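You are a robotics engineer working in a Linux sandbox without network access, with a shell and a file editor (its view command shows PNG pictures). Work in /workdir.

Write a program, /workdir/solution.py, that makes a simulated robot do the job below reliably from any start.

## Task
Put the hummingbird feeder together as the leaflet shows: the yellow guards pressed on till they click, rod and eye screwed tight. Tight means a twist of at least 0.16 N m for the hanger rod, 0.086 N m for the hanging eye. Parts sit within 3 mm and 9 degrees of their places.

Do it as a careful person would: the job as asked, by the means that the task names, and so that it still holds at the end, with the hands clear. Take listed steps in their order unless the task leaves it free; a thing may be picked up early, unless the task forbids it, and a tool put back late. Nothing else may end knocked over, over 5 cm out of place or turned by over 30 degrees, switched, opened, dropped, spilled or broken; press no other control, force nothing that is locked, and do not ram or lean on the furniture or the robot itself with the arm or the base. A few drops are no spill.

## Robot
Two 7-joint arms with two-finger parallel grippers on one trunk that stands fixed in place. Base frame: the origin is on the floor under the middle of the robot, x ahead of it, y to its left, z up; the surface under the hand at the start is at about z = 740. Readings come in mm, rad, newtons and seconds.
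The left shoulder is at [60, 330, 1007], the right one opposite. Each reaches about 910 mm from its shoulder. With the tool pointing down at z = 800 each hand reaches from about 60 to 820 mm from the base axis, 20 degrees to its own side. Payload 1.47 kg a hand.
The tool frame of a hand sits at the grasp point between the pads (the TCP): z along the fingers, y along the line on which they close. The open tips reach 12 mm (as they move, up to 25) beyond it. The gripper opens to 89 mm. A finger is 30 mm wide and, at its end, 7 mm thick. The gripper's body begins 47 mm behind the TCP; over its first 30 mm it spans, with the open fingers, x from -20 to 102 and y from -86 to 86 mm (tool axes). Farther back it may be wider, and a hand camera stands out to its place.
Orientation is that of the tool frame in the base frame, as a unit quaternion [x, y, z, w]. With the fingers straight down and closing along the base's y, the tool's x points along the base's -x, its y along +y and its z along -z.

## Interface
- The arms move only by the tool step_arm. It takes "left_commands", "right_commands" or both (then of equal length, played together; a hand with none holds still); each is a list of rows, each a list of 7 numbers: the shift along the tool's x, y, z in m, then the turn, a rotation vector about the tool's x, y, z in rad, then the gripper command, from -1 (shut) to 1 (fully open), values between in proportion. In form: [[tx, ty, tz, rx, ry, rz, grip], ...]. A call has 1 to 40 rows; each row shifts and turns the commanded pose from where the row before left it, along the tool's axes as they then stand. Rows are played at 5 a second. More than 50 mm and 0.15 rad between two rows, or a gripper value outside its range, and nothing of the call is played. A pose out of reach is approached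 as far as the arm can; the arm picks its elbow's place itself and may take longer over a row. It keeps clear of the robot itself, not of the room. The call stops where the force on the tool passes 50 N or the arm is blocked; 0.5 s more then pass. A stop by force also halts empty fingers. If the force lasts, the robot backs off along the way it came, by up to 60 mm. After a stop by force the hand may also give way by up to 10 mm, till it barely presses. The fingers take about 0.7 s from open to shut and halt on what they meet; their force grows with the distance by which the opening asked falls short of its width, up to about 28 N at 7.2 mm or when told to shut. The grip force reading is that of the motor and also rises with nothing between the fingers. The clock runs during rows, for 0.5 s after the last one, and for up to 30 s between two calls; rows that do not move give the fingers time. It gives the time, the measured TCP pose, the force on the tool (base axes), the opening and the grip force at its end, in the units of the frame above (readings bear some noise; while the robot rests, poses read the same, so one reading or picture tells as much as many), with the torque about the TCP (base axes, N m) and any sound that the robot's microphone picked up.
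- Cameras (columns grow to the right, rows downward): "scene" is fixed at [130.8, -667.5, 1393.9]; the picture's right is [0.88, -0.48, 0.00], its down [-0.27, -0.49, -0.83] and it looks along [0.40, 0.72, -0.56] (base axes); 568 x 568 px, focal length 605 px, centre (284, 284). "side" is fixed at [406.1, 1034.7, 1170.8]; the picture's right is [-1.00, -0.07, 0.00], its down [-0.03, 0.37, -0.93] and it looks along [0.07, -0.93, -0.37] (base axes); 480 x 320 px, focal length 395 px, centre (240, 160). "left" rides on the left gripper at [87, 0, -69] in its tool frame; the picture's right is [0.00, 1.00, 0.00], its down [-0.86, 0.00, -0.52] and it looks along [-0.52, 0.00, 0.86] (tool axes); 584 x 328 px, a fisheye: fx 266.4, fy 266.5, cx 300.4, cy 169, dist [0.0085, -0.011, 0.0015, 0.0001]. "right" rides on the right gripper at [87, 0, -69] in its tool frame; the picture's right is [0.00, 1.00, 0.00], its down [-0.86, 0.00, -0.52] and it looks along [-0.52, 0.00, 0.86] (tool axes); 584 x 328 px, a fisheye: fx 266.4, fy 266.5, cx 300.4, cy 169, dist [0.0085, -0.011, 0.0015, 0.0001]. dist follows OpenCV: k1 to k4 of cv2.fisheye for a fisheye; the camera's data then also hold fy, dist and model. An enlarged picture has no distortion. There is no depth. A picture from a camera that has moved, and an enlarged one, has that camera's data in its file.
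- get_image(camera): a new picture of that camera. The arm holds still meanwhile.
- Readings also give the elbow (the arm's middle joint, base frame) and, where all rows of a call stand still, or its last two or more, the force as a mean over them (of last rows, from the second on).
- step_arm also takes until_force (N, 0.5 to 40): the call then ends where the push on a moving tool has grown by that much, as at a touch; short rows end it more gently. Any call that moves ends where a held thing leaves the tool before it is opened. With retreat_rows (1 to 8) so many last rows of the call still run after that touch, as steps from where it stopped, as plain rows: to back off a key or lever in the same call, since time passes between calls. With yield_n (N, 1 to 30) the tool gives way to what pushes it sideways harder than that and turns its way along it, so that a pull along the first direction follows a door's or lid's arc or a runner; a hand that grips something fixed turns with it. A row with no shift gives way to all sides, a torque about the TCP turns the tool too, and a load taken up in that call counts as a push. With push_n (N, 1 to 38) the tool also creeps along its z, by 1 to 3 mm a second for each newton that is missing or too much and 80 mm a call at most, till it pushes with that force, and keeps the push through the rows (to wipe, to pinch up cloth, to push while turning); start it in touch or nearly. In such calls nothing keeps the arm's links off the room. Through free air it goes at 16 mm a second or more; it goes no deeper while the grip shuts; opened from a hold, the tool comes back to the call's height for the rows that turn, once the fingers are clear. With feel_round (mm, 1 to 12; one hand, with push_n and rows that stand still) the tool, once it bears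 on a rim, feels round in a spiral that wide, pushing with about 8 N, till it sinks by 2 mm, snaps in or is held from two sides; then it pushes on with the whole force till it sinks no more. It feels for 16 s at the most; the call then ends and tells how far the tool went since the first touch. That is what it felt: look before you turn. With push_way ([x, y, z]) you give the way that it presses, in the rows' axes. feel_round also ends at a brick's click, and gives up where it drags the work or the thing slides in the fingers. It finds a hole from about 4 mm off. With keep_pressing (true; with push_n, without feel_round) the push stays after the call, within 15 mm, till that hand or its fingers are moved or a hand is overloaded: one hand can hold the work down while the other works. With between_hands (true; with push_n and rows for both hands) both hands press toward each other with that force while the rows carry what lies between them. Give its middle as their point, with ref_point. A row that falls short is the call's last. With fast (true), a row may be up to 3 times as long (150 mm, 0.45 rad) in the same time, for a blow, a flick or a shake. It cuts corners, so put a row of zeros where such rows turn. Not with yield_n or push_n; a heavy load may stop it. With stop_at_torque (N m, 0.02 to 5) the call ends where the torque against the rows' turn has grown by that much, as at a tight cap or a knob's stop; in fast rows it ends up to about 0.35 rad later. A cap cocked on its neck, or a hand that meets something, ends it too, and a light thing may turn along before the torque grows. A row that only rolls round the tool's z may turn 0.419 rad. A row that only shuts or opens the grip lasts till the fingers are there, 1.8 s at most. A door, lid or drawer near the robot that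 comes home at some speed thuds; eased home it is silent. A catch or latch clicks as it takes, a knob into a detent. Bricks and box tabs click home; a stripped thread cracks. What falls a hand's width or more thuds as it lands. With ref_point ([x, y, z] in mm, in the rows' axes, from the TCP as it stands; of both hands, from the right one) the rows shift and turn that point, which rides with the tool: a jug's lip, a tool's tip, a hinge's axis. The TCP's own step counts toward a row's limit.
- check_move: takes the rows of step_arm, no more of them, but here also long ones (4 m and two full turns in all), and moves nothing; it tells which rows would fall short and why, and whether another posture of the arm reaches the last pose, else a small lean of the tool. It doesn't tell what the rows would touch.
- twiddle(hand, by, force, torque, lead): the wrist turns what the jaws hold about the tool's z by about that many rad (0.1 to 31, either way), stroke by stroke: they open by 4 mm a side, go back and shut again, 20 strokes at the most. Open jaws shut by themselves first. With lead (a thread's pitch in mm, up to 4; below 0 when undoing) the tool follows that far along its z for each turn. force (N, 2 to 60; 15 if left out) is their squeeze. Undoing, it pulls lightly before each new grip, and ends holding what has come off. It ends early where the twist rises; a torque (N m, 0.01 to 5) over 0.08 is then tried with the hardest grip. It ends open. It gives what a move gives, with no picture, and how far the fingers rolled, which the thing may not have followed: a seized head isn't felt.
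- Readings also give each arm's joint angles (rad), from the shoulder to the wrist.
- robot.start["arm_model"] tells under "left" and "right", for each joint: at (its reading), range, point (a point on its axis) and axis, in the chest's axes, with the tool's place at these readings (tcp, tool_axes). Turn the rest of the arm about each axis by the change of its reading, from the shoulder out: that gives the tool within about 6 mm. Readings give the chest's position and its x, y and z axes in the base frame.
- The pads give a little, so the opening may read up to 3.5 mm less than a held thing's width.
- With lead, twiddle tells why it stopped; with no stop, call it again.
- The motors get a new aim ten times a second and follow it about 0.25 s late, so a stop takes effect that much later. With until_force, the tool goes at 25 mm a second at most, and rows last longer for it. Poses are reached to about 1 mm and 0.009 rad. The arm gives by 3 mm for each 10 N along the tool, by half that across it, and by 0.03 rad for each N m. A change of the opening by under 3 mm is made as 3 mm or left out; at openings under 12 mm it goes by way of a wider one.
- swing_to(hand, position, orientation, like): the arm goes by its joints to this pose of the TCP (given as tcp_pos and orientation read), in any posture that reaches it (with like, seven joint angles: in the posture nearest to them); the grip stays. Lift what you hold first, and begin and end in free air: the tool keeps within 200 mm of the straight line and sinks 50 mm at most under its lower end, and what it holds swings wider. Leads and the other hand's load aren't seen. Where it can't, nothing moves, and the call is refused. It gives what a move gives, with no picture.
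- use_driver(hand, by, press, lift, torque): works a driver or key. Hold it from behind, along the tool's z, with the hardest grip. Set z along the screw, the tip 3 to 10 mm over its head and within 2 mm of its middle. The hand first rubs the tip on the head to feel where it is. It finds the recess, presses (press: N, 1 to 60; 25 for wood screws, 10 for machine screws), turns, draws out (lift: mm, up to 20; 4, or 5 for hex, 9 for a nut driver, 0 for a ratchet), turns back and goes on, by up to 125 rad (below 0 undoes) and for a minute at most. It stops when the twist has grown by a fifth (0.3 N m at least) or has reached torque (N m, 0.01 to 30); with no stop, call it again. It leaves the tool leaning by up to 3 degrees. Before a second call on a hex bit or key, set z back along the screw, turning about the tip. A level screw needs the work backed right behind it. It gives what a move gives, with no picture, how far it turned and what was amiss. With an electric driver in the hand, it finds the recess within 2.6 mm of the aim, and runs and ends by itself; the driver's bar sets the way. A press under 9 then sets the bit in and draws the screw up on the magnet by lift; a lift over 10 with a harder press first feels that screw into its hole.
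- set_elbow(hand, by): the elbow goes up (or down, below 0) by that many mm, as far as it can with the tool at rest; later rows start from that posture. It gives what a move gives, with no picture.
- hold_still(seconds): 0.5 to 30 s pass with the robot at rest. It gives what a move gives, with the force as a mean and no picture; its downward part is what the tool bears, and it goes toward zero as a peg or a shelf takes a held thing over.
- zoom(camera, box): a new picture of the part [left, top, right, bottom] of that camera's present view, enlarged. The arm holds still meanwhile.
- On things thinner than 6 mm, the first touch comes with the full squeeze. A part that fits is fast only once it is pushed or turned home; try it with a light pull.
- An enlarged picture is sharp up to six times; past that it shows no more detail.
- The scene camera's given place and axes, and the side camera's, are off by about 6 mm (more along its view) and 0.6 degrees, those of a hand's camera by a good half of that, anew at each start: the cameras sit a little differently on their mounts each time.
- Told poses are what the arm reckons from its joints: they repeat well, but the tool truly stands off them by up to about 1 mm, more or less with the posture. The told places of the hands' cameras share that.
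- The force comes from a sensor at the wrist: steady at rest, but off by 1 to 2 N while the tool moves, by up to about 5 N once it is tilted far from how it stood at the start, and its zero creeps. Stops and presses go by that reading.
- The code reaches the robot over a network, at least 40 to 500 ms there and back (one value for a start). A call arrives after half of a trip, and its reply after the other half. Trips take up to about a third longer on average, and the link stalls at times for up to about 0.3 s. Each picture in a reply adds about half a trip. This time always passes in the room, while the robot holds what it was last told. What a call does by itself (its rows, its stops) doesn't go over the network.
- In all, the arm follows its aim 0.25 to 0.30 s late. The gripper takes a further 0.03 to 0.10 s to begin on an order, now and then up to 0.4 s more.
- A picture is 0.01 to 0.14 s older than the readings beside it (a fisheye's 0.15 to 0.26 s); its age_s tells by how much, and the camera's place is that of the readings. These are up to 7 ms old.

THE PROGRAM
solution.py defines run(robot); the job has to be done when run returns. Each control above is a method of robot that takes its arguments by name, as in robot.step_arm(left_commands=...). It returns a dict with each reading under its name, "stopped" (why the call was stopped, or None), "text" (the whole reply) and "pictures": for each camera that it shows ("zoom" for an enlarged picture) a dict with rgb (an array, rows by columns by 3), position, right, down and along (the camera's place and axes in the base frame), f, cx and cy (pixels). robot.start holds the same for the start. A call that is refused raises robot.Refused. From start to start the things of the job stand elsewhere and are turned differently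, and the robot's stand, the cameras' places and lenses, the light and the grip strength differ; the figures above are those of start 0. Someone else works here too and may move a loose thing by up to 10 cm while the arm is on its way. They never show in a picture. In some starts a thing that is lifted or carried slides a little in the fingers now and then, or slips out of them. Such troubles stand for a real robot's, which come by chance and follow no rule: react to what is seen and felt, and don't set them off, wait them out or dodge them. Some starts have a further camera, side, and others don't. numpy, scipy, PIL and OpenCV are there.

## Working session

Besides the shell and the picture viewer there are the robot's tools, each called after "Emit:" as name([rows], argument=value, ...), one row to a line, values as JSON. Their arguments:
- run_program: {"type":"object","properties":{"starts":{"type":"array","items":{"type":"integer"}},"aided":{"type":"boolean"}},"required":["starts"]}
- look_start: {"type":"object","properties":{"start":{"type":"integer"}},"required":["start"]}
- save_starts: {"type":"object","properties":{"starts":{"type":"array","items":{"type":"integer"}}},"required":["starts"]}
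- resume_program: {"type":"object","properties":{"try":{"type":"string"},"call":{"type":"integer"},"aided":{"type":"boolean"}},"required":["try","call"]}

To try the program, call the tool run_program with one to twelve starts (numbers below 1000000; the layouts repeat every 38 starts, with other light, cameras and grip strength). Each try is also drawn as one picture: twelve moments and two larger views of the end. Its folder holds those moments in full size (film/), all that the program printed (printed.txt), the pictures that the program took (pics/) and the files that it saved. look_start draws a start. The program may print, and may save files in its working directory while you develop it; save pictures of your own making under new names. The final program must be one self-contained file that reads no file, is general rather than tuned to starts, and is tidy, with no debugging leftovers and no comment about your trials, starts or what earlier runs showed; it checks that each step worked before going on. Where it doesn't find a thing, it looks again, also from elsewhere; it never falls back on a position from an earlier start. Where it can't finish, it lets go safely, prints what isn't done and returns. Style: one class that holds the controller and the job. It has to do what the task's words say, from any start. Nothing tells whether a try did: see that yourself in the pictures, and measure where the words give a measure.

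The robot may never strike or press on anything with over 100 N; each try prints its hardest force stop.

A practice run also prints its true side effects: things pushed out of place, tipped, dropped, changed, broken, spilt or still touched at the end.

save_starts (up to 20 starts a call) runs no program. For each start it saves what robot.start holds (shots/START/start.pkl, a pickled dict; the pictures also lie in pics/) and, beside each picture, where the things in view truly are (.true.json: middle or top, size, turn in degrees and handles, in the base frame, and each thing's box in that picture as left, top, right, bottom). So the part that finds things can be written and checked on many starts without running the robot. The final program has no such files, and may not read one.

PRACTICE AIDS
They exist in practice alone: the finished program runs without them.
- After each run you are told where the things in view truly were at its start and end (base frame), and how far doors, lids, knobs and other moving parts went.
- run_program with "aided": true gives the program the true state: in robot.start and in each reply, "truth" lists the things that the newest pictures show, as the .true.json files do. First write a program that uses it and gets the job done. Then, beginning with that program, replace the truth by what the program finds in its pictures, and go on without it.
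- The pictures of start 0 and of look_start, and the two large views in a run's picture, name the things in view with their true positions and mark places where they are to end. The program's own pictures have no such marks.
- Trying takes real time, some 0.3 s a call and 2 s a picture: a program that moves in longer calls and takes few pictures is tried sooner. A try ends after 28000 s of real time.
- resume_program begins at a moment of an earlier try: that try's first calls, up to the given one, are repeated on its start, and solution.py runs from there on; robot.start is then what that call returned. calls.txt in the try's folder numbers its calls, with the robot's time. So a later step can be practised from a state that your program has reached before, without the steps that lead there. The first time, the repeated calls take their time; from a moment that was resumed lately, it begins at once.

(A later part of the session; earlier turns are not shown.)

```bash
cd /workdir && sed -n 283,530p src/50_job.py
```

```text
    def examine(self, hand, kinds, place):
        """Takes a close look at a place and notes the part, of one of these kinds, that lies there."""
        size = max(KINDS[kind].size for kind in kinds)
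        view = self.zoom(hand, place, size + 20 if size > 90 else 50)
        ground, level = self.ground(place, 30 if 'perch' in kinds else min(size, 25))
        view.screens += [solid for solid in self.feeder_solids(place, 80) if skin(solid)[:, 2].max() > ground + 1]
        kind, T, quality = identify(view, colour_masks(view, self.mat_colour[hand]), kinds,
                                    unit(place - view.T[:3, 3]), ground, level)
        if quality < 0.3:
            return None
        part = Record(kind=kind, T=T, seat=None, level=level or (lean(T) < 2 and abs(T[2, 3]) < 1))
        for other in self.loose(kind):
            if apart(middle(other), middle(part)) < 0.5 * KINDS[kind].size + 5:
                self.forget(other)
        self.parts.append(part)
        if len(self.loose(kind) + self.mounted(kind)) > KINDS[kind].count:
            self.forget(self.loose(kind)[0])
        return part

    def bare_cover(self, view):
        """The pixels in which the mounted cover should show with nothing on it."""
        bare = paint(view, [carry(cover.T, KINDS['cover'].skins[0]) for cover in self.mounted('cover')])
        for part in self.parts:
            if part.kind == 'basin':
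                bare &= ~paint(view, [carry(part.T, KINDS['basin'].hulls[1])], 4)
            elif part.kind != 'cover':
                bare &= ~surroundings(view, part, 3)
        return bare

    def scan(self, hand):
        """Brings the list of loose parts up to date with a wide picture."""
        view = self.picture(hand)
        masks, pixels = colour_masks(view, self.mat_colour[hand]), all_pixels(view)
        drop, places = -sight(view, pixels)[..., 2], on_level(view, pixels, 6)
        areas = ((view.T[2, 3] - 6) / view.f) ** 2 / np.maximum(drop, 0.1) ** 3
        local = np.abs((places[..., :2] - self.mat.middle) @ self.mat.axes)
        clear = (drop > 0.6) & in_picture(view, pixels, 12) & ~paint(view, [skin(s) for s in view.screens], 3)
        searched = clear & np.all(local < self.mat.half + (-4, 70), axis=-1)
        taken = {id(part): surroundings(view, part, 5) for part in self.parts}
        for part in self.loose():
            drawn = outline(view, part.kind, part.T)
            shown = drawn & clear & ~np.any([drawn & False] + [m for key, m in taken.items() if key != id(part)], 0)
            if shown.sum() > 0.7 * drawn.sum() > 20 and masks[KINDS[part.kind].colour][shown].mean() < 0.25:
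                self.forget(part)
        known = np.any([clear & False] + [taken[id(part)] for part in self.parts], axis=0)
        bare = self.bare_cover(view)
        self.strays = [place for place in self.strays if not sample(clear.astype(np.uint8), project(view, place))[0]]
        for colour in ('red', 'white', 'black', 'yellow'):
            mask = (masks[colour] & searched).astype(np.uint8)
            mask = cv2.morphologyEx(mask, cv2.MORPH_CLOSE if colour == 'black' else cv2.MORPH_OPEN, np.ones((3, 3)))
            count, labels = cv2.connectedComponents(mask)
            lost = colour != 'red' and colour in [KINDS[kind].colour for kind in self.missing()]
            for label in range(1, count):
                patch = (labels == label) & (~known | (bare & lost))
                area = areas[patch].sum()
                if area < (350 if colour == 'white' else 90):
                    continue
                pixel = np.average(pixels[patch], axis=0, weights=areas[patch])
                on_cover = self.ground(on_level(view, pixel, COVER_TOP + 6), 0)[0] > 0
                place = on_level(view, pixel, 6 + COVER_TOP * on_cover)
                kinds = [kind for kind in kinds_for(colour, area) if len(self.mounted(kind)) < KINDS[kind].count]
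                part = kinds and self.examine(hand, kinds, place)
                if part:
                    known |= surroundings(view, part, 5)
                    bare &= ~surroundings(view, part, 5)
                elif self.inside_mat(place) > 0:
                    self.strays.append(place)

    def missing(self):
        return [kind for kind, model in KINDS.items() if len(self.loose(kind) + self.mounted(kind)) < model.count]

    def survey(self, stations=STATIONS):
        """Looks the table over, from more and more places until every part is accounted for."""
        for index, (x, y) in enumerate(stations):
            for hand in sorted(HANDS, key=lambda hand: -self.aim[hand][0, 3]):
                if index == 0 or self.missing():
                    self.set_jaws(hand, 0.0 if index % 2 else FULLY_OPEN)
                    self.look_from(hand, (x, y * SIDE[hand]))
                    self.scan(hand)

    def locate(self, view, part, span):
        """Where a part that lies near its noted place truly is."""
        all_round = part.kind not in ('cover', 'flower', 'perch', 'eye') and lean(part.T) < 45
        frames = [swung(part.T, middle(part), angle) for angle in ((0,) if all_round else range(-12, 13, 4))]
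        view.screens += self.feeder_solids(middle(part), 70, lambda other: other is not part)
        T, share = refine(view, KINDS[part.kind].solids, frames, span, freedom(part.T, part.level))
        if share < 0.4:
            self.forget(part)
            raise Setback(f'the {part.kind} is not where it was')
        return T

    def feeder_solids(self, point, radius, wanted=lambda part: True):
        """Those solids of the mounted parts that come within radius of a point."""
        return [solid for part in self.mounted() if wanted(part)
                for solid, points in zip(placed(KINDS[part.kind].solids, part.T), KINDS[part.kind].skins)
                if np.linalg.norm(carry(part.T, points) - point, axis=1).min() < radius]

    def set_feeder(self, T):
        self.feeder = T
        for part in self.mounted():
            part.T = T @ part.seat

    def locate_feeder(self, hand, point, radius, span=6, swing=4):
        """Refits the feeder's frame in a picture of a point of it. It may have moved by span and turned
        by swing degrees; with no swing, only its round middle is matched."""
        slack = ('eye',) if swing > 12 else ('flower', 'perch', 'eye')
        view = self.zoom(hand, point, radius)
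        view.screens += view.load + self.feeder_solids(point, 2 * radius, lambda part: part.kind in slack)
        solids = self.feeder_solids(point, 1.3 * radius, lambda part: part.kind not in slack)
        if not swing or not self.mounted('cover'):
            swing, axis = 0, self.feeder[:3, 3]
            solids = [solid for solid in solids if solid.form == 'lathe' and apart(solid.T[:3, 3], axis) < 1]
        frames = [swung(self.feeder, point, angle) for angle in range(-swing, swing + 1, 4)]
        T, share = refine(view, placed(solids, np.linalg.inv(self.feeder)), frames, span,
                          (2, 2, 1e-3, 1e-5, 1e-5, 0.05 if swing else 1e-5))
        if share < 0.35:
            raise Setback('the feeder is not where it was')
        self.set_feeder(T)

    def look_at_feeder(self, hand, span):
        """Finds the feeder anew from high up, however it has turned."""
        self.look_from(hand, self.feeder[:3, 3] + [-70, 60 * SIDE[hand], 0])
        self.locate_feeder(hand, carry(self.feeder, UP * RIM), 110 + span, span, swing=44)

    def locate_load(self, hand, lifted):
        """Refits how the held part sits in the fingers. Before it is lifted, its height is sure; after
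        that it can only have slid down and tipped between the pads."""
        load, T, axes = self.held[hand], self.carried(hand), self.pose(hand)[:3, :3]
        model, pinch = KINDS[load.kind], frame(load.pinch)
        view = self.zoom(hand, carry(T, UP * min(model.middle[2], 25)), min(model.size + 10, 60))
        solids = placed(model.solids, np.linalg.inv(pinch))
        if lifted:
            frames = [nudge(T @ pinch, np.radians([0, 0, 0, 0, angle, 0]), axes) for angle in range(-12, 13, 3)]
            T, share = refine(view, solids, frames, 9, (0.05, 0.5, 3, 0.005, 0.04, 0.02), axes, axes[:, 0])
        else:
            T, share = refine(view, solids, [T @ pinch], 5, (2, 1, 0.02, 0.003, 0.003, 0.03), axes)
        if share < 0.35:
            raise Setback(f'the {load.kind} sits badly in the fingers')
        load.hold = pinch @ np.linalg.inv(T) @ self.pose(hand)

    # ------------------------------------------------------------ getting ready

    def touch_mat(self, hand):
        """Feels for the height of the mat."""
        place = self.free_spots(hand, self.shoulder[hand] + 450 * heading(-15 * SIDE[hand]), 25)[0][1]
        self.take_over(hand)
        self.set_jaws(hand, 0.0)
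        above = frame(place + UP * (tip_reach(0) + 12), tool_axes(self.facing(hand, place)))
        self.travel(hand, raised(above, 30))
        self.move(hand, above, pace=15.0)
        if not self.lower(hand, 30, 1.5, force=3.0):
            raise Setback('the mat was not felt')
        error = self.pose(hand)[2, 3] - tip_reach(0)
        if abs(error) > 8:
            self.rise(hand, HOVER)
            raise Setback('something lies on the mat where it was felt for')
        self.floor[hand] += error
        self.aim[hand] = raised(self.aim[hand], -error)
        self.rise(hand, HOVER)

    def calibrate(self, hand):
        """Finds how the camera truly sits on the hand, by looking at one part from several sides."""
        def awkwardness(part):
            distance = apart(middle(part), self.shoulder[hand])
            return (abs(distance - 470) + max(0, -SIDE[hand] * middle(part)[1]) + 60 * self.jitter()
                    + 150 * (part.kind == 'guard'))
        part = min((part for part in self.loose() if part.level and lean(part.T) < 1
                    and part.kind in ('flower', 'guard', 'perch', 'moat')), key=awkwardness, default=None)
        if part is None:
            raise Setback('there is no part to check the camera on')
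        model, place = KINDS[part.kind], part.T[:3, 3]
        self.take_over(hand)
        self.set_jaws(hand, FULLY_OPEN)
        views, marks = [], []
        for roll, height, aside in ((-120, 60, 0), (-60, 80, -75), (0, 190, 0), (60, 80, 75), (120, 60, 0)):
            axes = tool_axes(self.facing(hand, place) + roll)
            self.travel(hand, self.lifted(hand, frame(middle(part) + UP * height + aside * axes[:, 1], axes)), rest=3)
            views.append(self.zoom(hand, middle(part), model.size + 26))
            marks.append(project(views[-1], self.locate(views[-1], part, 20)[:3, 3]))

        def misses(x):
            mount = nudge(np.eye(4), x[:6])
            return np.concatenate([(project(view, place + [*x[6:], 0], view.told @ mount) - mark) / view.f
                                   * np.linalg.norm(view.told[:3, 3] - place) for view, mark in zip(views, marks)]
                                  + [x[:3] / 30, x[3:6] / 0.06])

        def scene(x, view):
            return model.solids, nudge(part.T, [*x[6:8], 0, 0, 0, x[8]]), view.told @ nudge(np.eye(4), x[:6])

        x, share = edge_fit(views, scene, [*least_squares(misses, np.zeros(8)).x, 0],
                            (3, 3, 3, 0.01, 0.01, 0.01, 2, 2, 0.1), spans=(1.0, 0.8, 0.6, 0.4), gap=0.7)
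        if share < 0.4 or np.abs(misses(x[:8])).max() > 2:
            raise Setback(f'the pictures of the {hand} camera do not agree')
        self.mount[hand] = nudge(np.eye(4), x[:6])

    def look_round(self, stations):
        views = {}
        for hand in HANDS:
            self.look_from(hand, (STATIONS[0][0], STATIONS[0][1] * SIDE[hand]))
            views[hand] = self.picture(hand)
        self.measure_mat(views)
        self.parts = []
        self.survey(stations)

    # ------------------------------------------------------------ planning

    def jitter(self):
        """A random cost that grows with the setbacks, so that a failed plan isn't simply repeated."""
        return self.chance.random() * min(self.setbacks, 3)

    def strain(self, hand, T):
        """How near a pose is to the ends of the arm's ranges; infinite beyond them."""
        wrist = T[:3, 3] - TOOL_LENGTH * T[:3, 2] - self.shoulder[hand]
        along = wrist @ T[:3, 2]
        stretch = np.hypot(along, np.linalg.norm(wrist - along * T[:3, 2]) - WRIST_OFFSET)
        roll, across = self.roll(hand, T), -SIDE[hand] * T[1, 3]
        if stretch > ARM_REACH or abs(roll) > ROLL_RANGE or across > 220:
            return np.inf
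        return (roll / ROLL_RANGE) ** 4 + max(0, across + 50) / 100 + max(0, stretch - 600) / 30

    def pose_cost(self, hand, T, opening, standing):
        """How awkward it is to come down into a pose; infinite where that can't be done."""
        strain = max(self.strain(hand, T), self.strain(hand, raised(T, HOVER)))
        if strain == np.inf:
            return strain
        movers = hand_columns(T, opening)
        gap = min(clearance(movers, standing), self.leaflet_gap(movers) + 4)
        return strain + 12 / min(gap, 20) if gap > 1.5 and movers[:, 2].min() > -MAT_THICKNESS else np.inf

    def plan(self, part, choices, ends, hands=HANDS, standing=None):
        """The best hand and grip to take a part to one of ends(hand, grip): (cost, tool pose, seat) triples."""
        standing = self.standing(part) if standing is None else standing
        starts = [(grip.cost + self.jitter() + self.pose_cost(hand, part.T @ grip.hold, jaw_opening(grip.width), standing),
                   hand, grip) for grip in choices for hand in hands]
        plans = []
        for cost, hand, grip in sorted((start for start in starts if start[0] < np.inf), key=lambda start: start[0]):
            best = Record(cost=min([plan.cost for plan in plans], default=np.inf), end=None)
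            for extra, end, seat in ends(hand, grip):
                if cost + extra < best.cost:
                    total = cost + extra + self.pose_cost(hand, end, jaw_opening(grip.width), standing)
                    if total < best.cost:
                        best = Record(cost=total, hand=hand, part=part, grip=grip, end=end, seat=seat)
            if best.end is not None or plans:
                plans.append(best if best.end is not None else plans[-1])
            if len(plans) > 60:
                break
        return plans[-1] if plans else None
```

```bash
cd /workdir && sed -n 530,756p src/50_job.py
```

```text
    def grips_on(self, part, pitches):
        return grips(part, self.ground(middle(part), 0)[0] if part.seat is None else part.T[2, 3], pitches)

    def mat_grid(self, step):
        ticks = [np.arange(-half, half, step) for half in self.mat.half]
        places = self.mat.middle + np.array(list(itertools.product(*ticks))) @ self.mat.axes.T
        return np.column_stack([places, np.zeros(len(places))])

    def free_spots(self, hand, near, radius, without=None):
        """The best places on the mat, as (cost, place), for a hand to set down a thing of this radius."""
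        places, standing = self.mat_grid(30), self.standing(without)
        if self.site is not None:
            standing = np.vstack([standing, [*self.site[:2], 0, 0, 115]])
        gap = (np.linalg.norm(places[:, None, :2] - standing[:, :2], axis=2) - standing[:, 4]).min(axis=1, initial=200)
        gap = np.minimum(gap, self.inside_mat(places) + 5) - radius
        reach = np.linalg.norm(places[:, :2] - self.shoulder[hand][:2], axis=1)
        costs = (100 / np.clip(gap, 1, 60) + np.linalg.norm(places - near * [1, 1, 0], axis=1) / 300
                 + np.maximum(0, np.abs(reach - 480) - 110) / 30 + np.maximum(0, -SIDE[hand] * places[:, 1]) / 100)
        spots = [(costs[i] + self.jitter(), places[i]) for i in np.argsort(costs)[:8] if gap[i] > 5]
        if not spots:
            raise Setback('there is no free place on the mat')
        return sorted(spots, key=lambda spot: spot[0])

    def plan_shift(self, part, choices, hands=HANDS, target=None):
        """A plan to set a part down in a handy place (or on target), upright or else nearer to that."""
        model = KINDS[part.kind]
        radius = np.linalg.norm(model.points[:, :2] - model.middle[:2], axis=1).max()
        near = middle(part) if self.feeder is None else self.site
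        spots = {hand: [(0, target)] if target is not None else self.free_spots(hand, near, radius + 8, part)
                 for hand in hands}
        rolls = range(-135, 136, 90 if part.kind == 'perch' else 45)     # a perch can then be gripped either way

        def ends(hand, grip):
            for (cost, place), roll in itertools.product(spots[hand], rolls):
                yield cost, frame(place, turn('z', self.facing(hand, place) + roll)) @ grip.landing, None

        for wanted, play in ((0, model.rights), (90, 7), (180, 20)):
            plan = self.plan(part, list(landings(part.kind, choices, wanted, play)), ends, hands)
            if plan or lean(part.T) < wanted + 45:
                return plan
        return None

    def plan_mount(self, part):
        """A plan to take a part straight to one of its open seats."""
        if not part.level or lean(part.T) > 2:
            return None
        taken = [other.seat[:3, 3] for other in self.mounted(part.kind)]
        seats = [seat for seat in SEATS[part.kind][0] if all(apart(seat[:3, 3], place) > 1 for place in taken)]
        step = {'cover': 90, 'flower': 60, 'perch': 360}.get(part.kind, 30)
        seats = [seat @ frame(axes=turn('z', angle)) for seat in seats for angle in range(0, 360, step)]

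        def ends(hand, grip):
            for seat in seats:
                end = self.feeder @ seat @ grip.hold
                yield (abs(self.roll(hand, end) - 110) / 40 if part.kind in THREADS else 0), end, seat

        choices = [grip for grip in self.grips_on(part, [0]) if grip.handle == 0]
        return self.plan(part, choices, ends)

    # ------------------------------------------------------------ handling

    def reach_round(self, plan):
        """Looks at a part from above, and comes down with the open jaws around it."""
        hand, part, grip = plan.hand, plan.part, plan.grip
        model = KINDS[part.kind]
        self.set_jaws(hand, jaw_opening(grip.width))
        self.travel(hand, raised(part.T @ grip.hold, HOVER), rest=3)
        if part.seat is None:
            self.scan(hand)
            if not any(other is part for other in self.parts):
                raise Setback(f'the {part.kind} has been moved')
        if part.seat is None or part.kind == 'perch':
            part.T = self.locate(self.zoom(hand, middle(part), min(model.size + 16, 75)), part, 10)
        else:
            self.locate_feeder(hand, carry(part.T, UP * 10), 60, swing=0)
        pose = part.T @ grip.hold
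        tips = self.bulk(hand, pose)[:, 2].min()
        depth = np.clip(carry(part.T, model.points)[:, 2].max() - tips + 6, 10, 40)
        self.move(hand, raised(pose, max(depth, HOVER - 15)), raised(pose, depth), pace=25.0)
        if self.lower(hand, depth, 5.0, force=5.0):
            if self.pose(hand)[2, 3] > pose[2, 3] + (2 if part.level else 6):
                raise Setback(f'the fingers met something on the way to the {part.kind}')
            self.rise(hand, 1.0)

    def close_on(self, hand, part, width):
        self.set_jaws(hand, 0.0)
        if not -3.5 < self.width(hand) - width < 3 or self.width(hand) < 1:
            raise Setback(f'the fingers did not close on the {part.kind}')

    def pick(self, plan):
        hand, part = plan.hand, plan.part
        self.take_over(hand)
        self.reach_round(plan)
        self.close_on(hand, part, plan.grip.width)
        hold = np.linalg.inv(part.T) @ self.pose(hand)
        hold[:3, 3] += hold[:3, 1] * -(hold[:3, 1] @ (hold[:3, 3] - plan.grip.hold[:3, 3]))
        self.held[hand] = Record(kind=part.kind, hold=hold, pinch=plan.grip.pinch, width=plan.grip.width)
        self.forget(part)
        if plan.seat is not None:
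            self.locate_load(hand, lifted=False)
        self.rise(hand, 20, pace=10.0)

    def release(self, hand, width):
        self.held[hand] = None
        self.set_jaws(hand, jaw_opening(width))

    def set_down(self, plan):
        """Sets the held part down where planned, and looks how it came to rest."""
        hand, kind = plan.hand, plan.part.kind
        self.travel(hand, raised(plan.end, 15))
        self.lower(hand, 15, 4.0)
        place = carry(self.carried(hand), KINDS[kind].middle)
        self.release(hand, plan.grip.width)
        self.rise(hand, HOVER + KINDS[kind].size, rest=3)
        part = self.examine(hand, [kind], np.array([*place[:2], min(place[2], 10) if kind != 'basin' else RIM]))
        if part is None:
            raise Setback(f'the {kind} is not where it was set down')
        return part

    def shift(self, part, target=None):
        plan = self.plan_shift(part, self.grips_on(part, PITCHES), target=target)
        if plan is None:
            self.make_room(part)
            return part
        self.pick(plan)
        return self.set_down(plan)

    def make_room(self, part):
        """Takes away the nearest neighbour of a part that can't be got at."""
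        for other in sorted(self.loose(), key=lambda other: apart(middle(other), middle(part)))[1:4]:
            if other.kind not in ('basin', 'cover') and apart(middle(other), middle(part)) < 150:
                plan = self.plan_shift(other, self.grips_on(other, PITCHES))
                if plan:
                    self.pick(plan)
                    self.set_down(plan)
                    return
        raise Setback(f'the {part.kind} cannot be reached')

    def find(self, kind):
        if not self.loose(kind):
            self.survey()
        if not self.loose(kind):
            raise Setback(f'no loose {kind} is to be seen')
        return min(self.loose(kind), key=lambda part: -middle(part)[1] * (1 if kind == 'guard' else -1)
                   + 200 * self.jitter())

    def put_on(self, hand, seat):
        """Lowers the held part over its peg, as far as it goes by itself."""
        def sunk():
            return goal[2, 3] + entry - self.pose(hand)[2, 3]

        kind = self.held[hand].kind
        entry = SEATS[kind][1] - seat[2, 3]
        depth = 4.0 if kind in THREADS else entry - (1.5 if kind == 'guard' else 0)
        radius = max(KINDS[kind].beads[0, 4], PAD_HALF)
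        for attempt in range(3):
            goal = self.feeder @ seat @ self.held[hand].hold
            outward = goal[:3, 1] * np.sign(goal[1, 1] * SIDE[hand])
            aside = -radius * goal[:3, 0] if radius < 40 else (radius + 40) * outward
            self.travel(hand, self.lifted(hand, shifted(raised(goal, entry + 14), aside)), rest=3)
            self.locate_load(hand, lifted=True)
            self.locate_feeder(hand, carry(self.feeder @ seat, UP * (entry - 8)), max(radius, 50),
                               swing=0 if kind in ('rod', 'moat', 'eye') else 4)
            goal = self.feeder @ seat @ self.held[hand].hold
            self.move(hand, raised(goal, max(entry + 8, self.aim[hand][2, 3] - goal[2, 3])), pace=25.0)
            self.settle(hand, raised(goal, entry + 5))
            self.lower(hand, depth + 7, 2.0)
            if 2.5 < sunk() < depth - 2:
                self.lower(hand, depth + 2 - sunk(), 2.0, force=8.0)
            if sunk() < depth - 2 and attempt:
                self.follow(hand, [self.aim[hand]] * 3, push_n=8, feel_round=4)
            if sunk() >= depth - 2:
                return
            self.rise(hand, max(sunk(), 0) + 10, pace=8.0)
        raise Setback(f'the {kind} does not go over its peg')

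    def bring(self, kind):
        """Takes a loose part of this kind to its seat, and gives it with the hand that still holds it."""
        part = self.find(kind)
        for _ in range(5):
            plan = self.plan_mount(part)
            if plan:
                self.pick(plan)
                self.put_on(plan.hand, plan.seat)
                part = Record(kind=kind, T=self.feeder @ plan.seat, seat=plan.seat, level=True, fast=False)
                self.parts.append(part)
                self.held[plan.hand] = None
                return plan.hand, part, plan.grip
            part = self.shift(part)
        raise Setback(f'the {kind} cannot be taken to its seat')

    def check_seat(self, hand, part):
        """Looks whether a part sits where it belongs; one that doesn't counts as loose again."""
        self.locate_feeder(hand, carry(part.T, UP * 5), 60, swing=0 if part.kind == 'moat' else 4)
        view = self.zoom(hand, middle(part), min(KINDS[part.kind].size + 16, 75))
        T = self.locate(view, part, 8)
        if apart(T[:3, 3], part.T[:3, 3]) > 2.2:
            self.forget(part)
            raise Setback(f'the {part.kind} does not sit in its place')

    # ------------------------------------------------------------ the steps

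    def place_basin(self):
        """Clears a site that both hands reach, and sets the basin on it."""
        def crowding(places, part):
            room = {'cover': 92, 'flower': 104, 'guard': 104, 'eye': 140}.get(part.kind, 124)
            standing = columns(part.kind, part.T)
            return (np.linalg.norm(places[:, None, :2] - standing[:, :2], axis=2) - standing[:, 4]).min(axis=1) < room

        basin = self.find('basin')
        places = np.vstack([basin.T[:3, 3] * [1, 1, 0], self.mat_grid(10)])
        reach = np.max([np.linalg.norm(places[:, :2] - self.shoulder[hand][:2], axis=1) for hand in HANDS], axis=0)
        distance = np.linalg.norm(places - places[0], axis=1)
        costs = (distance / 300 + (distance > 0) + np.abs(places[:, 1]) / 150 + np.maximum(0, reach - 590) / 30
                 + sum(crowding(places, part) * (4 if part.kind == 'cover' else 1.5)
                       for part in self.loose() if part is not basin))
        fit = (reach < 615) & (self.inside_mat(places) > 75) & (np.abs(places[:, 1]) < 110) & (places[:, 0] > 420)
        self.site = places[np.where(fit, costs, costs + 1000 + reach).argmin()]
        for _ in range(8):
            blockers = [part for part in self.loose() if part.kind != 'basin' and crowding(self.site[None], part)[0]]
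            if blockers:
                self.shift(blockers[0])
            elif apart(self.find('basin').T[:3, 3], self.site) > 8:
                self.shift(self.find('basin'), self.site)
            else:
                basin = self.find('basin')
```

```bash
cd /workdir && cat src/00_head.py src/15_parts.py src/20_cam.py src/30_find.py
```

```text
"""Puts the hummingbird feeder together as its leaflet shows."""
import functools
import itertools
from types import SimpleNamespace as Record

import cv2
import numpy as np
from scipy.optimize import least_squares
from scipy.spatial.transform import Rotation
# ---------------------------------------------------------------- the parts
# Each part's frame lies in the middle of its underside, z up its hole; a perch's arm runs along x,
# and the eye's ring faces along y. Lengths are in mm.

PORT_RADIUS, POST_RADIUS = 47.0, 78.0       # where the cover's round and square pegs stand
PLATE, HUB_TOP, PORT_TOP, POST_TOP = 4.0, 20.0, 24.0, 18.5
RIM, STUD_TOP = 35.7, 68.0
FLOWER_TOP, GUARD_TOP, MOAT_TOP, COLLAR_TOP, ROD_TOP = 10.0, 14.0, 24.0, 96.0, 129.0
MAT_THICKNESS = 6.0
QUARTERS = [frame(axes=turn('z', 90 * k)) for k in range(4)]

UPRIGHT, LYING, UPSET = np.eye(3), turn('y', 90) @ turn('z', 90), turn('x', 180)


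def kind_of_part(count, solids, beads, handles, rests, rights):
    """solids is its look; beads are the cylinders (x, y, bottom, top, radius) that it takes up;
    handles are (width, bottom, top, degrees between grips) of the stretches that can be gripped;
    rests are (attitude, degrees after which its look repeats, step) of the ways that it can lie;
    rights is the lean, in degrees, from which it safely falls back upright."""
    skins = [skin(solid) for solid in solids]
    points = np.vstack(skins + [np.zeros(3)])
    hulls = [skin(lathe([(r, low), (r, high)], T=frame([x, y, 0]))) for x, y, low, high, r in beads]
    return Record(count=count, solids=solids, skins=skins, points=points, hulls=hulls, colour=solids[0].colour,
                  middle=(points.min(axis=0) + points.max(axis=0)) / 2, beads=np.array(beads, float),
                  size=np.linalg.norm(np.ptp(points, axis=0)) / 2, handles=handles, rests=rests, rights=rights)


KINDS = {
    'basin': kind_of_part(
        1, [lathe([(82, RIM - 1), (82, RIM - 0.7)], 'white', bore=80.3, rims=[1]),
            lathe([(9, 3), (7, 35)], 'white'),
            lathe([(3.9, 35), (3.9, STUD_TOP - 1.6), (2.85, STUD_TOP)], 'yellow', rims=[2])],
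        [(0, 0, 0, RIM, 82), (0, 0, RIM, STUD_TOP, 7)],
        [(7.8, 40, 66, 15)], [(UPRIGHT, 1, 1)], 8),
    'cover': kind_of_part(
        1, [lathe([(92, 0.6), (92, PLATE - 0.6)], 'red'), lathe([(14, PLATE), (14, HUB_TOP)], 'red', bore=4.5)]
        + [lathe([(3.9, PLATE), (3.9, PORT_TOP - 2), (3.25, PORT_TOP)], 'red', rims=[2],
                 T=T @ frame([PORT_RADIUS, 0, 0])) for T in QUARTERS]
        + [block([POST_RADIUS - 2.75, -2.75, PLATE], [POST_RADIUS + 2.75, 2.75, POST_TOP], 'red', T)
           for T in QUARTERS],
        [(0, 0, 0, PLATE, 92), (0, 0, PLATE, HUB_TOP, 14)]
        + [(*r * T[:2, 0], PLATE, top, 4) for T in QUARTERS
           for r, top in ((PORT_RADIUS, PORT_TOP), (POST_RADIUS, POST_TOP))],
        [(28, 7, HUB_TOP, 15)], [(UPRIGHT, 90, 5)], 8),
    'flower': kind_of_part(
        4, [lathe([(18, 0.4), (18, 7.4), (16.1, 9.4)], 'white', bore=4.45, petals=8)],
        [(0, 0, 0, FLOWER_TOP, 18)],
        [(34, 1.5, 8, 60)], [(UPRIGHT, 60, 12), (UPSET, 60, 12), (LYING, 360, 15)], 30),
    'guard': kind_of_part(
        4, [lathe([(8.47, 0), (8.47, 11.5), (5.95, GUARD_TOP)], 'yellow'),
            lathe([(1.7, 14.1), (1.7, 14.11)], rims=[1]), lathe([(4.2, -0.11), (4.2, -0.1)], rims=[0])],
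        [(0, 0, 0, GUARD_TOP, 8.5)],
        [(17, 2.5, 11.5, 15)], [(UPRIGHT, 1, 1), (UPSET, 1, 1), (LYING, 360, 15)], 22),
    'perch': kind_of_part(
        4, [block([-7.15, -7.15, 0], [7.15, 7.15, 14.4], 'black'), block([-3.25, -3.25, 14.5], [3.25, 3.25, 14.51]),
            block([6, -2.7, 0], [30.5, 2.7, 4.2], 'black'),
            lathe([(1, -22), (2.45, -20), (2.45, 20), (1, 22)], 'black', rims=[],
                  T=frame([31.3, 0, 2.45], turn('x', 90)))],
        [(0, 0, 0, 14.4, 9.5), (13, 0, 0, 5, 4), (22, 0, 0, 5, 4)] + [(31, y, 0, 5, 4) for y in range(-18, 19, 6)],
        [(14.4, 2.5, 14.4, 180), (14.4, 6, 14.4, 90)], [(UPRIGHT, 360, 8)], 18),
    'rod': kind_of_part(
        1, [lathe([(11.8, 0), (11.8, 20), (4.4, 25)], 'red'), lathe([(4.4, 25), (4.4, COLLAR_TOP - 2.5)], 'yellow'),
            lathe([(8.9, COLLAR_TOP - 2.5), (8.9, COLLAR_TOP)], 'yellow'),
            lathe([(2.95, COLLAR_TOP), (2.95, ROD_TOP - 1.2), (2, ROD_TOP)], 'yellow', rims=[2])],
        [(0, 0, 0, 25, 12), (0, 0, 93, COLLAR_TOP, 9)] + [(0, 0, z, z + 13, 5) for z in range(25, 117, 13)],
        [(6, 99, 128, 15), (23.6, 1, 20, 15)], [(UPRIGHT, 1, 1), (LYING, 360, 5)], 3),
    'moat': kind_of_part(
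        1, [lathe([(25, 0), (25, MOAT_TOP)], 'red', bore=22.4),
            lathe([(6.55, 0), (6.55, MOAT_TOP)], 'red', bore=3.45, rims=[1]), lathe([(23, 0.1), (23, 2.5)], rims=[])],
        [(0, 0, 0, MOAT_TOP, 25)],
        [(50, 6, MOAT_TOP, 15)], [(UPRIGHT, 1, 1), (UPSET, 1, 1), (LYING, 360, 15)], 30),
    'eye': kind_of_part(
        1, [lathe([(10.6, 0), (10.6, 16), (4.5, 20)], 'black', rims=[0, 1]),
            lathe([(3.15, -0.11), (3.15, -0.1)], rims=[0]), ring(11, 1.7, 'yellow', frame([0, 0, 29.3], turn('x', 90)))],
        [(0, 0, 0, 18, 10.7), (0, 0, 18, 42, 11)],
        [(3.4, 22, 41, 180), (21, 1, 16, 15)], [(LYING, 360, 10), (UPRIGHT, 180, 15)], 19),
}


def resting(kind, axes, place, ground):
    """The frame of a part that rests on the ground with these axes, its middle over place."""
    model = KINDS[kind]
    return frame([*(place[:2] - (axes @ model.middle)[:2]), ground - (model.points @ axes[2]).min()], axes)


def middle(part):
    return carry(part.T, KINDS[part.kind].middle)


def columns(kind, T):
    """The upright cylinders (x, y, bottom, top, radius) that hold a part with this frame."""
    x, y, low, high, radius = KINDS[kind].beads.T
    centre, half = carry(T, np.stack([x, y, (low + high) / 2], 1)), (high - low) / 2
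    cosine, sine = abs(T[2, 2]), np.hypot(T[0, 2], T[1, 2])
    rise = half * cosine + radius * sine
    return np.column_stack([centre[:, :2], centre[:, 2] - rise, centre[:, 2] + rise, np.hypot(radius, half * sine)])
# ---------------------------------------------------------------- pictures

def make_view(picture, floor, mount):
    """A picture with its camera, in heights above floor. mount is the camera's true frame within its
    told one, or None while that isn't known."""
    axes = np.array([picture['right'], picture['down'], picture['along']], float).T
    told = frame(picture['position'] - UP * floor, Rotation.from_matrix(axes).as_matrix())
    return Record(rgb=np.asarray(picture['rgb']), told=told, T=told if mount is None else told @ mount,
                  f=picture['f'], centre=np.array([picture['cx'], picture['cy']], float) - 0.5,
                  dist=picture.get('dist'), rough=mount is None, tone=None, screens=[])


def project(view, points, T=None):
    T = view.T if T is None else T
    q = (np.asarray(points, float) - T[:3, 3]) @ T[:3, :3]
    if view.dist is None:
        return view.centre + view.f * q[..., :2] / np.maximum(q[..., 2:], 1e-3)
    r = np.linalg.norm(q[..., :2], axis=-1, keepdims=True) + 1e-9
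    a = np.arctan2(r, q[..., 2:])
    return view.centre + view.f * a * np.polyval([*view.dist[::-1], 1], a * a) * q[..., :2] / r


def sight(view, pixels):
    """Unit rays through pixels, in the base frame."""
    q = (np.asarray(pixels, float) - view.centre) / view.f
    r = np.linalg.norm(q, axis=-1, keepdims=True) + 1e-9
    a = np.arctan(r) if view.dist is None else r / np.polyval([*view.dist[::-1], 1], r * r)
    return np.concatenate([np.sin(a) * q / r, np.cos(a)], axis=-1) @ view.T[:3, :3].T


def on_level(view, pixels, z):
    ray = sight(view, pixels)
    return view.T[:3, 3] + ray * (z - view.T[2, 3]) / np.minimum(ray[..., 2:], -1e-3)


def in_picture(view, pixels, border=2):
    height, width = view.rgb.shape[:2]
    return np.all((pixels >= border) & (pixels <= np.array([width, height]) - 1 - border), axis=-1)


def all_pixels(view):
    return np.dstack(np.indices(view.rgb.shape[:2])[::-1])


def sample(image, pixels):
    flat = np.asarray(pixels, np.float32).reshape(-1, 2)
    rows = -(-len(flat) // 1000)
    grid = np.resize(flat, (rows, 1000, 2))
    out = cv2.remap(image, grid, None, cv2.INTER_LINEAR, borderMode=cv2.BORDER_REPLICATE)
    return out.reshape(rows * 1000, -1)[:len(flat)].reshape(*np.shape(pixels)[:-1], -1)


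def tone(view):
    """The picture as smoothed log colour, in which a change of hue counts for more than a shadow."""
    if view.tone is None:
        logs = np.log(cv2.GaussianBlur(view.rgb.astype(np.float32), (0, 0), 1.0) + 25)
        grey = logs.mean(axis=2, keepdims=True)
        view.tone = 2 * logs - 1.3 * grey
    return view.tone


def edge_normals(view, points, tangents):
    pixels = project(view, points)
    along = unit(project(view, points + 0.1 * tangents) - pixels)
    return pixels, np.stack([-along[:, 1], along[:, 0]], 1)


def nearest_edges(view, pixels, normals, span):
    """Along each normal, the offset in pixels of the best edge within span, and its strength."""
    offsets = np.arange(-int(span) - 2, int(span) + 3)
    line = sample(tone(view), pixels[:, None] + normals[:, None] * offsets[None, :, None])
    slope = np.linalg.norm(line[:, 2:] - line[:, :-2], axis=2)
    before, here, after = slope[:, :-2], slope[:, 1:-1], slope[:, 2:]
    offsets = offsets[2:-2]
    merit = ((here >= before) & (here > after)) * np.sqrt(here) * np.exp(-(offsets / span) ** 2 * 1.5)
    best = merit.argmax(axis=1)
    before, here, after, merit = (a[np.arange(len(best)), best] for a in (before, here, after, merit))
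    fraction = np.clip(0.5 * (before - after) / np.minimum(before - 2 * here + after, -1e-9), -0.5, 0.5)
    return offsets[best] + fraction, here * (merit > 0) * in_picture(view, pixels, span)


def edge_fit(views, place, guess, spread, spans=(1.6, 1.0, 0.6, 0.4), gap=1.2):
    """Refines the parameters guess so that a model's edges fall on those in the pictures.
    place(parameters, view) gives the solids, their frame and the camera's frame; spread is how far
    each parameter may be off; spans are the search widths in mm. Gives the parameters and the
    share of the edges that were met."""
    x, spread = np.array(guess, float), np.array(spread, float)
    steps = np.diag(spread * 1e-3)
    share = 0.0
    for stage, span in enumerate(spans):
        if stage in (0, len(spans) - 2):
            models = []
            for view in views:
                solids, T, camera = place(x, view)
                back = np.linalg.inv(T)
                models.append(visible_edges(solids, carry(back, camera[:3, 3]), gap, placed(view.screens, back)))
        for _ in range(3):
            rows, misses, weights, met = [], [], [], []
            for view, (points, tangents) in zip(views, models):
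                if len(points) < 8:
                    continue
                _, T, camera = place(x, view)
                seen = Record(**{**vars(view), 'T': camera, 'tone': tone(view)})
                pixels, normals = edge_normals(seen, carry(T, points), tangents @ T[:3, :3].T)
                scale = view.f / np.linalg.norm(carry(T, points).mean(axis=0) - camera[:3, 3])
                width = max(2.0, span * scale)
                offset, strength = nearest_edges(seen, pixels, normals, width)
                moved = [place(x + step, view) for step in steps]
                rows.append(np.stack([((project(view, carry(M, points), C) - pixels) * normals).sum(axis=1)
                                      for _, M, C in moved], 1) / (1e-3 * scale))
                misses.append(offset / scale)
                weights.append(np.clip(strength / 0.15, 0, 1) ** 2 / (1 + (offset / (0.4 * width)) ** 2) ** 2)
                met.append(((np.abs(offset) < max(1.0, 0.3 * scale)) & (strength > 0.035))[in_picture(view, pixels)])
            if not rows:
                return x, 0.0
            J, miss, weight = np.vstack(rows), np.concatenate(misses), np.concatenate(weights)
            x = x + spread * np.linalg.solve(J.T @ (J * weight[:, None]) + np.eye(len(x)),
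                                             J.T @ (miss * weight) - (x - guess) / spread)
            met = np.concatenate(met)
            share = float(met.sum() / max(len(met), 8))
    return x, share


def edge_field(view, shrink):
    """Edge direction (as a doubled angle) times a saturating strength, in a shrunken picture."""
    small = cv2.resize(tone(view), None, fx=shrink, fy=shrink, interpolation=cv2.INTER_AREA)
    gx, gy = (cv2.Sobel(small, cv2.CV_32F, dx, 1 - dx) / 4 for dx in (1, 0))
    field = np.dstack([(gx * gx - gy * gy).sum(axis=2), 2 * (gx * gy).sum(axis=2)])
    field /= (gx * gx + gy * gy).sum(axis=2, keepdims=True) + 0.07 ** 2
    return cv2.GaussianBlur(field, (0, 0), 0.8)


def edge_search(view, solids, frames, span, grain=0.45, normal=UP, gap=1.5):
    """Slides the model's edges over the picture, by up to span mm from each of the frames and across
    normal. Gives (score, frame) for each, the best first."""
    scale = view.f / np.linalg.norm(frames[0][:3, 3] - view.T[:3, 3])
    shrink = min(1.0, 1 / (scale * grain))
    reach = int(np.ceil(span * scale * shrink))
    field = cv2.copyMakeBorder(edge_field(view, shrink), *[reach] * 4, cv2.BORDER_CONSTANT)
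    found = []
    for T in frames:
        back = np.linalg.inv(T)
        points, tangents = visible_edges(solids, carry(back, view.T[:3, 3]), gap, placed(view.screens, back))
        points = carry(T, points)
        pixels, normals = edge_normals(view, points, tangents @ T[:3, :3].T)
        seen = in_picture(view, pixels, 2 / shrink)
        if seen.sum() < 12:
            found.append((0.0, T))
            continue
        cells = np.round((pixels[seen] + 0.5) * shrink - 0.5).astype(int)
        (nx, ny), low, high = normals[seen].T, cells.min(axis=0), cells.max(axis=0)
        stencil = np.zeros((*(high - low + 1)[::-1], 2), np.float32)
        np.add.at(stencil, tuple((cells - low).T[::-1]), np.stack([nx * nx - ny * ny, 2 * nx * ny], 1))
        window = field[low[1]:high[1] + 2 * reach + 1, low[0]:high[0] + 2 * reach + 1]
        _, score, _, where = cv2.minMaxLoc(cv2.matchTemplate(window, stencil, cv2.TM_CCORR))
        middle = points[seen].mean(axis=0)
        ray = sight(view, project(view, middle) + (np.array(where) - reach) / shrink)
        shift = view.T[:3, 3] + ray * ((middle - view.T[:3, 3]) @ normal) / (ray @ normal) - middle
        found.append((score / (seen.sum() + 8), frame(T[:3, 3] + shift, T[:3, :3])))
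    return sorted(found, key=lambda pair: -pair[0])
# ---------------------------------------------------------------- finding parts

def mat_colour(view):
    """The mat's colour straight below the camera, or None where it hardly shows there."""
    r, g, b = view.rgb[sight(view, all_pixels(view))[..., 2] < -0.85].T + 4.0
    teal = (g > 1.15 * r) & (b > 1.05 * r) & (g > 40)
    return np.median(np.stack([r[teal], g[teal], b[teal]]), axis=1) if teal.sum() > 3000 else None


def colour_masks(view, mat):
    """Which pixels have which colour, judged against the mat's so that the light doesn't matter."""
    r, g, b = np.moveaxis(np.log((cv2.GaussianBlur(view.rgb.astype(np.float32), (0, 0), 0.8) + 4) / mat), 2, 0)
    warmth, yellowness = r - g, g - b
    red = warmth > 0.7 + 0.9 * np.maximum(yellowness, 0)
    yellow = (yellowness > 0.35) & (yellowness > 1.9 * (warmth - 0.25)) & (g > -1.6)
    grey = (warmth > 0.2) & (warmth < 0.47) & (yellowness < 0.16)
    black = (grey & (g < -0.45)) | ((g < -0.9) & (warmth > 0.1) & (warmth < 0.5)) | (g < -1.5)
    return {'red': red, 'yellow': yellow, 'white': grey & (g > -0.35), 'black': black & ~red & ~yellow,
            'mat': (warmth < 0.2) & (np.abs(yellowness) < 0.2) & (g > -1.3)}


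def paint(view, clouds, grow=0):
    """The pixels covered by the convex hulls of these clouds of points."""
    mask = np.zeros(view.rgb.shape[:2], np.uint8)
    for points in clouds:
        pixels = np.clip(project(view, points), -4000, 4000)
        cv2.fillConvexPoly(mask, cv2.convexHull(np.round(pixels * 4).astype(np.int32)), 1, shift=2)
    return (cv2.dilate(mask, np.ones((2 * grow + 1,) * 2, np.uint8)) if grow else mask) > 0


def outline(view, kind, T):
    """The pixels that a part covers with its main colour."""
    model = KINDS[kind]
    return paint(view, [carry(T, points) for solid, points in zip(model.solids, model.skins)
                        if solid.colour == model.colour])


def surroundings(view, part, margin):
    """The pixels within margin mm of all that a part takes up."""
    grow = int(np.ceil(margin * view.f / np.linalg.norm(middle(part) - view.T[:3, 3])))
    return paint(view, [carry(part.T, hull) for hull in KINDS[part.kind].hulls], grow)


def overlap(view, masks, kind, T):
    """How well a part's outline and the patch of its colour there agree, from 0 to 1."""
    colour = KINDS[kind].colour
    others = [carry(T, points) for solid, points in zip(KINDS[kind].solids, KINDS[kind].skins)
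              if solid.colour not in (colour, None)]
    open_view = ~paint(view, others + [skin(screen) for screen in view.screens])
    drawn = outline(view, kind, T) & open_view
    _, labels = cv2.connectedComponents((masks[colour] & open_view).astype(np.uint8))
    patch = np.isin(labels, np.unique(labels[drawn])) & (labels > 0)
    return (drawn & patch).sum() / max((drawn | patch).sum(), 1)


def refine(view, solids, frames, span, spread, axes=np.eye(3), normal=UP):
    """The frame, near one of frames, at which a model fits a picture best, and how well it does. It is
    sought within span across normal; spread is how far it may then be off, along and about axes."""
    T = edge_search(view, solids, frames, span, normal=normal)[0][1]
    height, eye = T[2, 3], view.T[:3, 3]
    if view.rough:      # the camera may stand nearer or farther than told
        depths = [shifted(T, unit(T[:3, 3] - eye) * depth) for depth in range(-16, 17, 4)]
        T, spread = edge_search(view, solids, depths, 3)[0][1], (3, 3, 3, *spread[3:])
    step, share = edge_fit([view], lambda x, seen: (solids, nudge(T, x, axes), seen.T), np.zeros(6), spread)
    T = nudge(T, step, axes)
    if view.rough:
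        T = shifted(T, (T[:3, 3] - eye) * (height - T[2, 3]) / (T[2, 3] - eye[2]))
    return T, share


def freedom(T, level=True):
    """How far a resting part's place and turn may be off a first guess, in mm and rad."""
    if not level:
        return (2, 2, 3, 0.15, 0.15, 0.15)
    return (2, 2, 0.05, 1e-5, 1e-5, 0.1) if abs(T[2, 2]) > 0.99 else (2, 2, 0.5, 0.02, 0.02, 0.1)


def kinds_for(colour, area):
    """The kinds of part that a patch of this colour and area (mm²) may belong to."""
    if area > 6000:
        return {'white': ['basin'], 'red': ['cover']}.get(colour, [])
    return {'white': ['flower'], 'red': ['moat', 'rod'], 'yellow': ['guard'], 'black': ['perch', 'eye']}[colour]


def identify(view, masks, kinds, ray, ground, level):
    """The kind, frame and quality of the part that best explains what lies along a ray."""
    best = (None, None, 0.0)
    for kind in kinds:
        model = KINDS[kind]
        body = np.vstack([points for solid, points in zip(model.solids, model.skins) if solid.colour == model.colour])
        body = (body.min(axis=0) + body.max(axis=0)) / 2 if kind != 'basin' else UP * RIM
        for rank, (attitude, period, step) in enumerate(model.rests):
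            frames = []
            for yaw in range(0, period, step):
                T = resting(kind, turn('z', yaw) @ attitude, np.zeros(3), ground)
                centre = carry(T, body)
                T[:3, 3] += view.T[:3, 3] + ray * (centre[2] - view.T[2, 3]) / ray[2] - centre
                frames.append(T)
            T, share = refine(view, model.solids, frames, min(8 + model.size / 2, 45), freedom(frames[0], level))
            quality = share * overlap(view, masks, kind, T) * (0.85 if rank else 1.0)
            if quality > best[2]:
                best = (kind, T, quality)
            if quality > 0.65:
                return best
    return best
```

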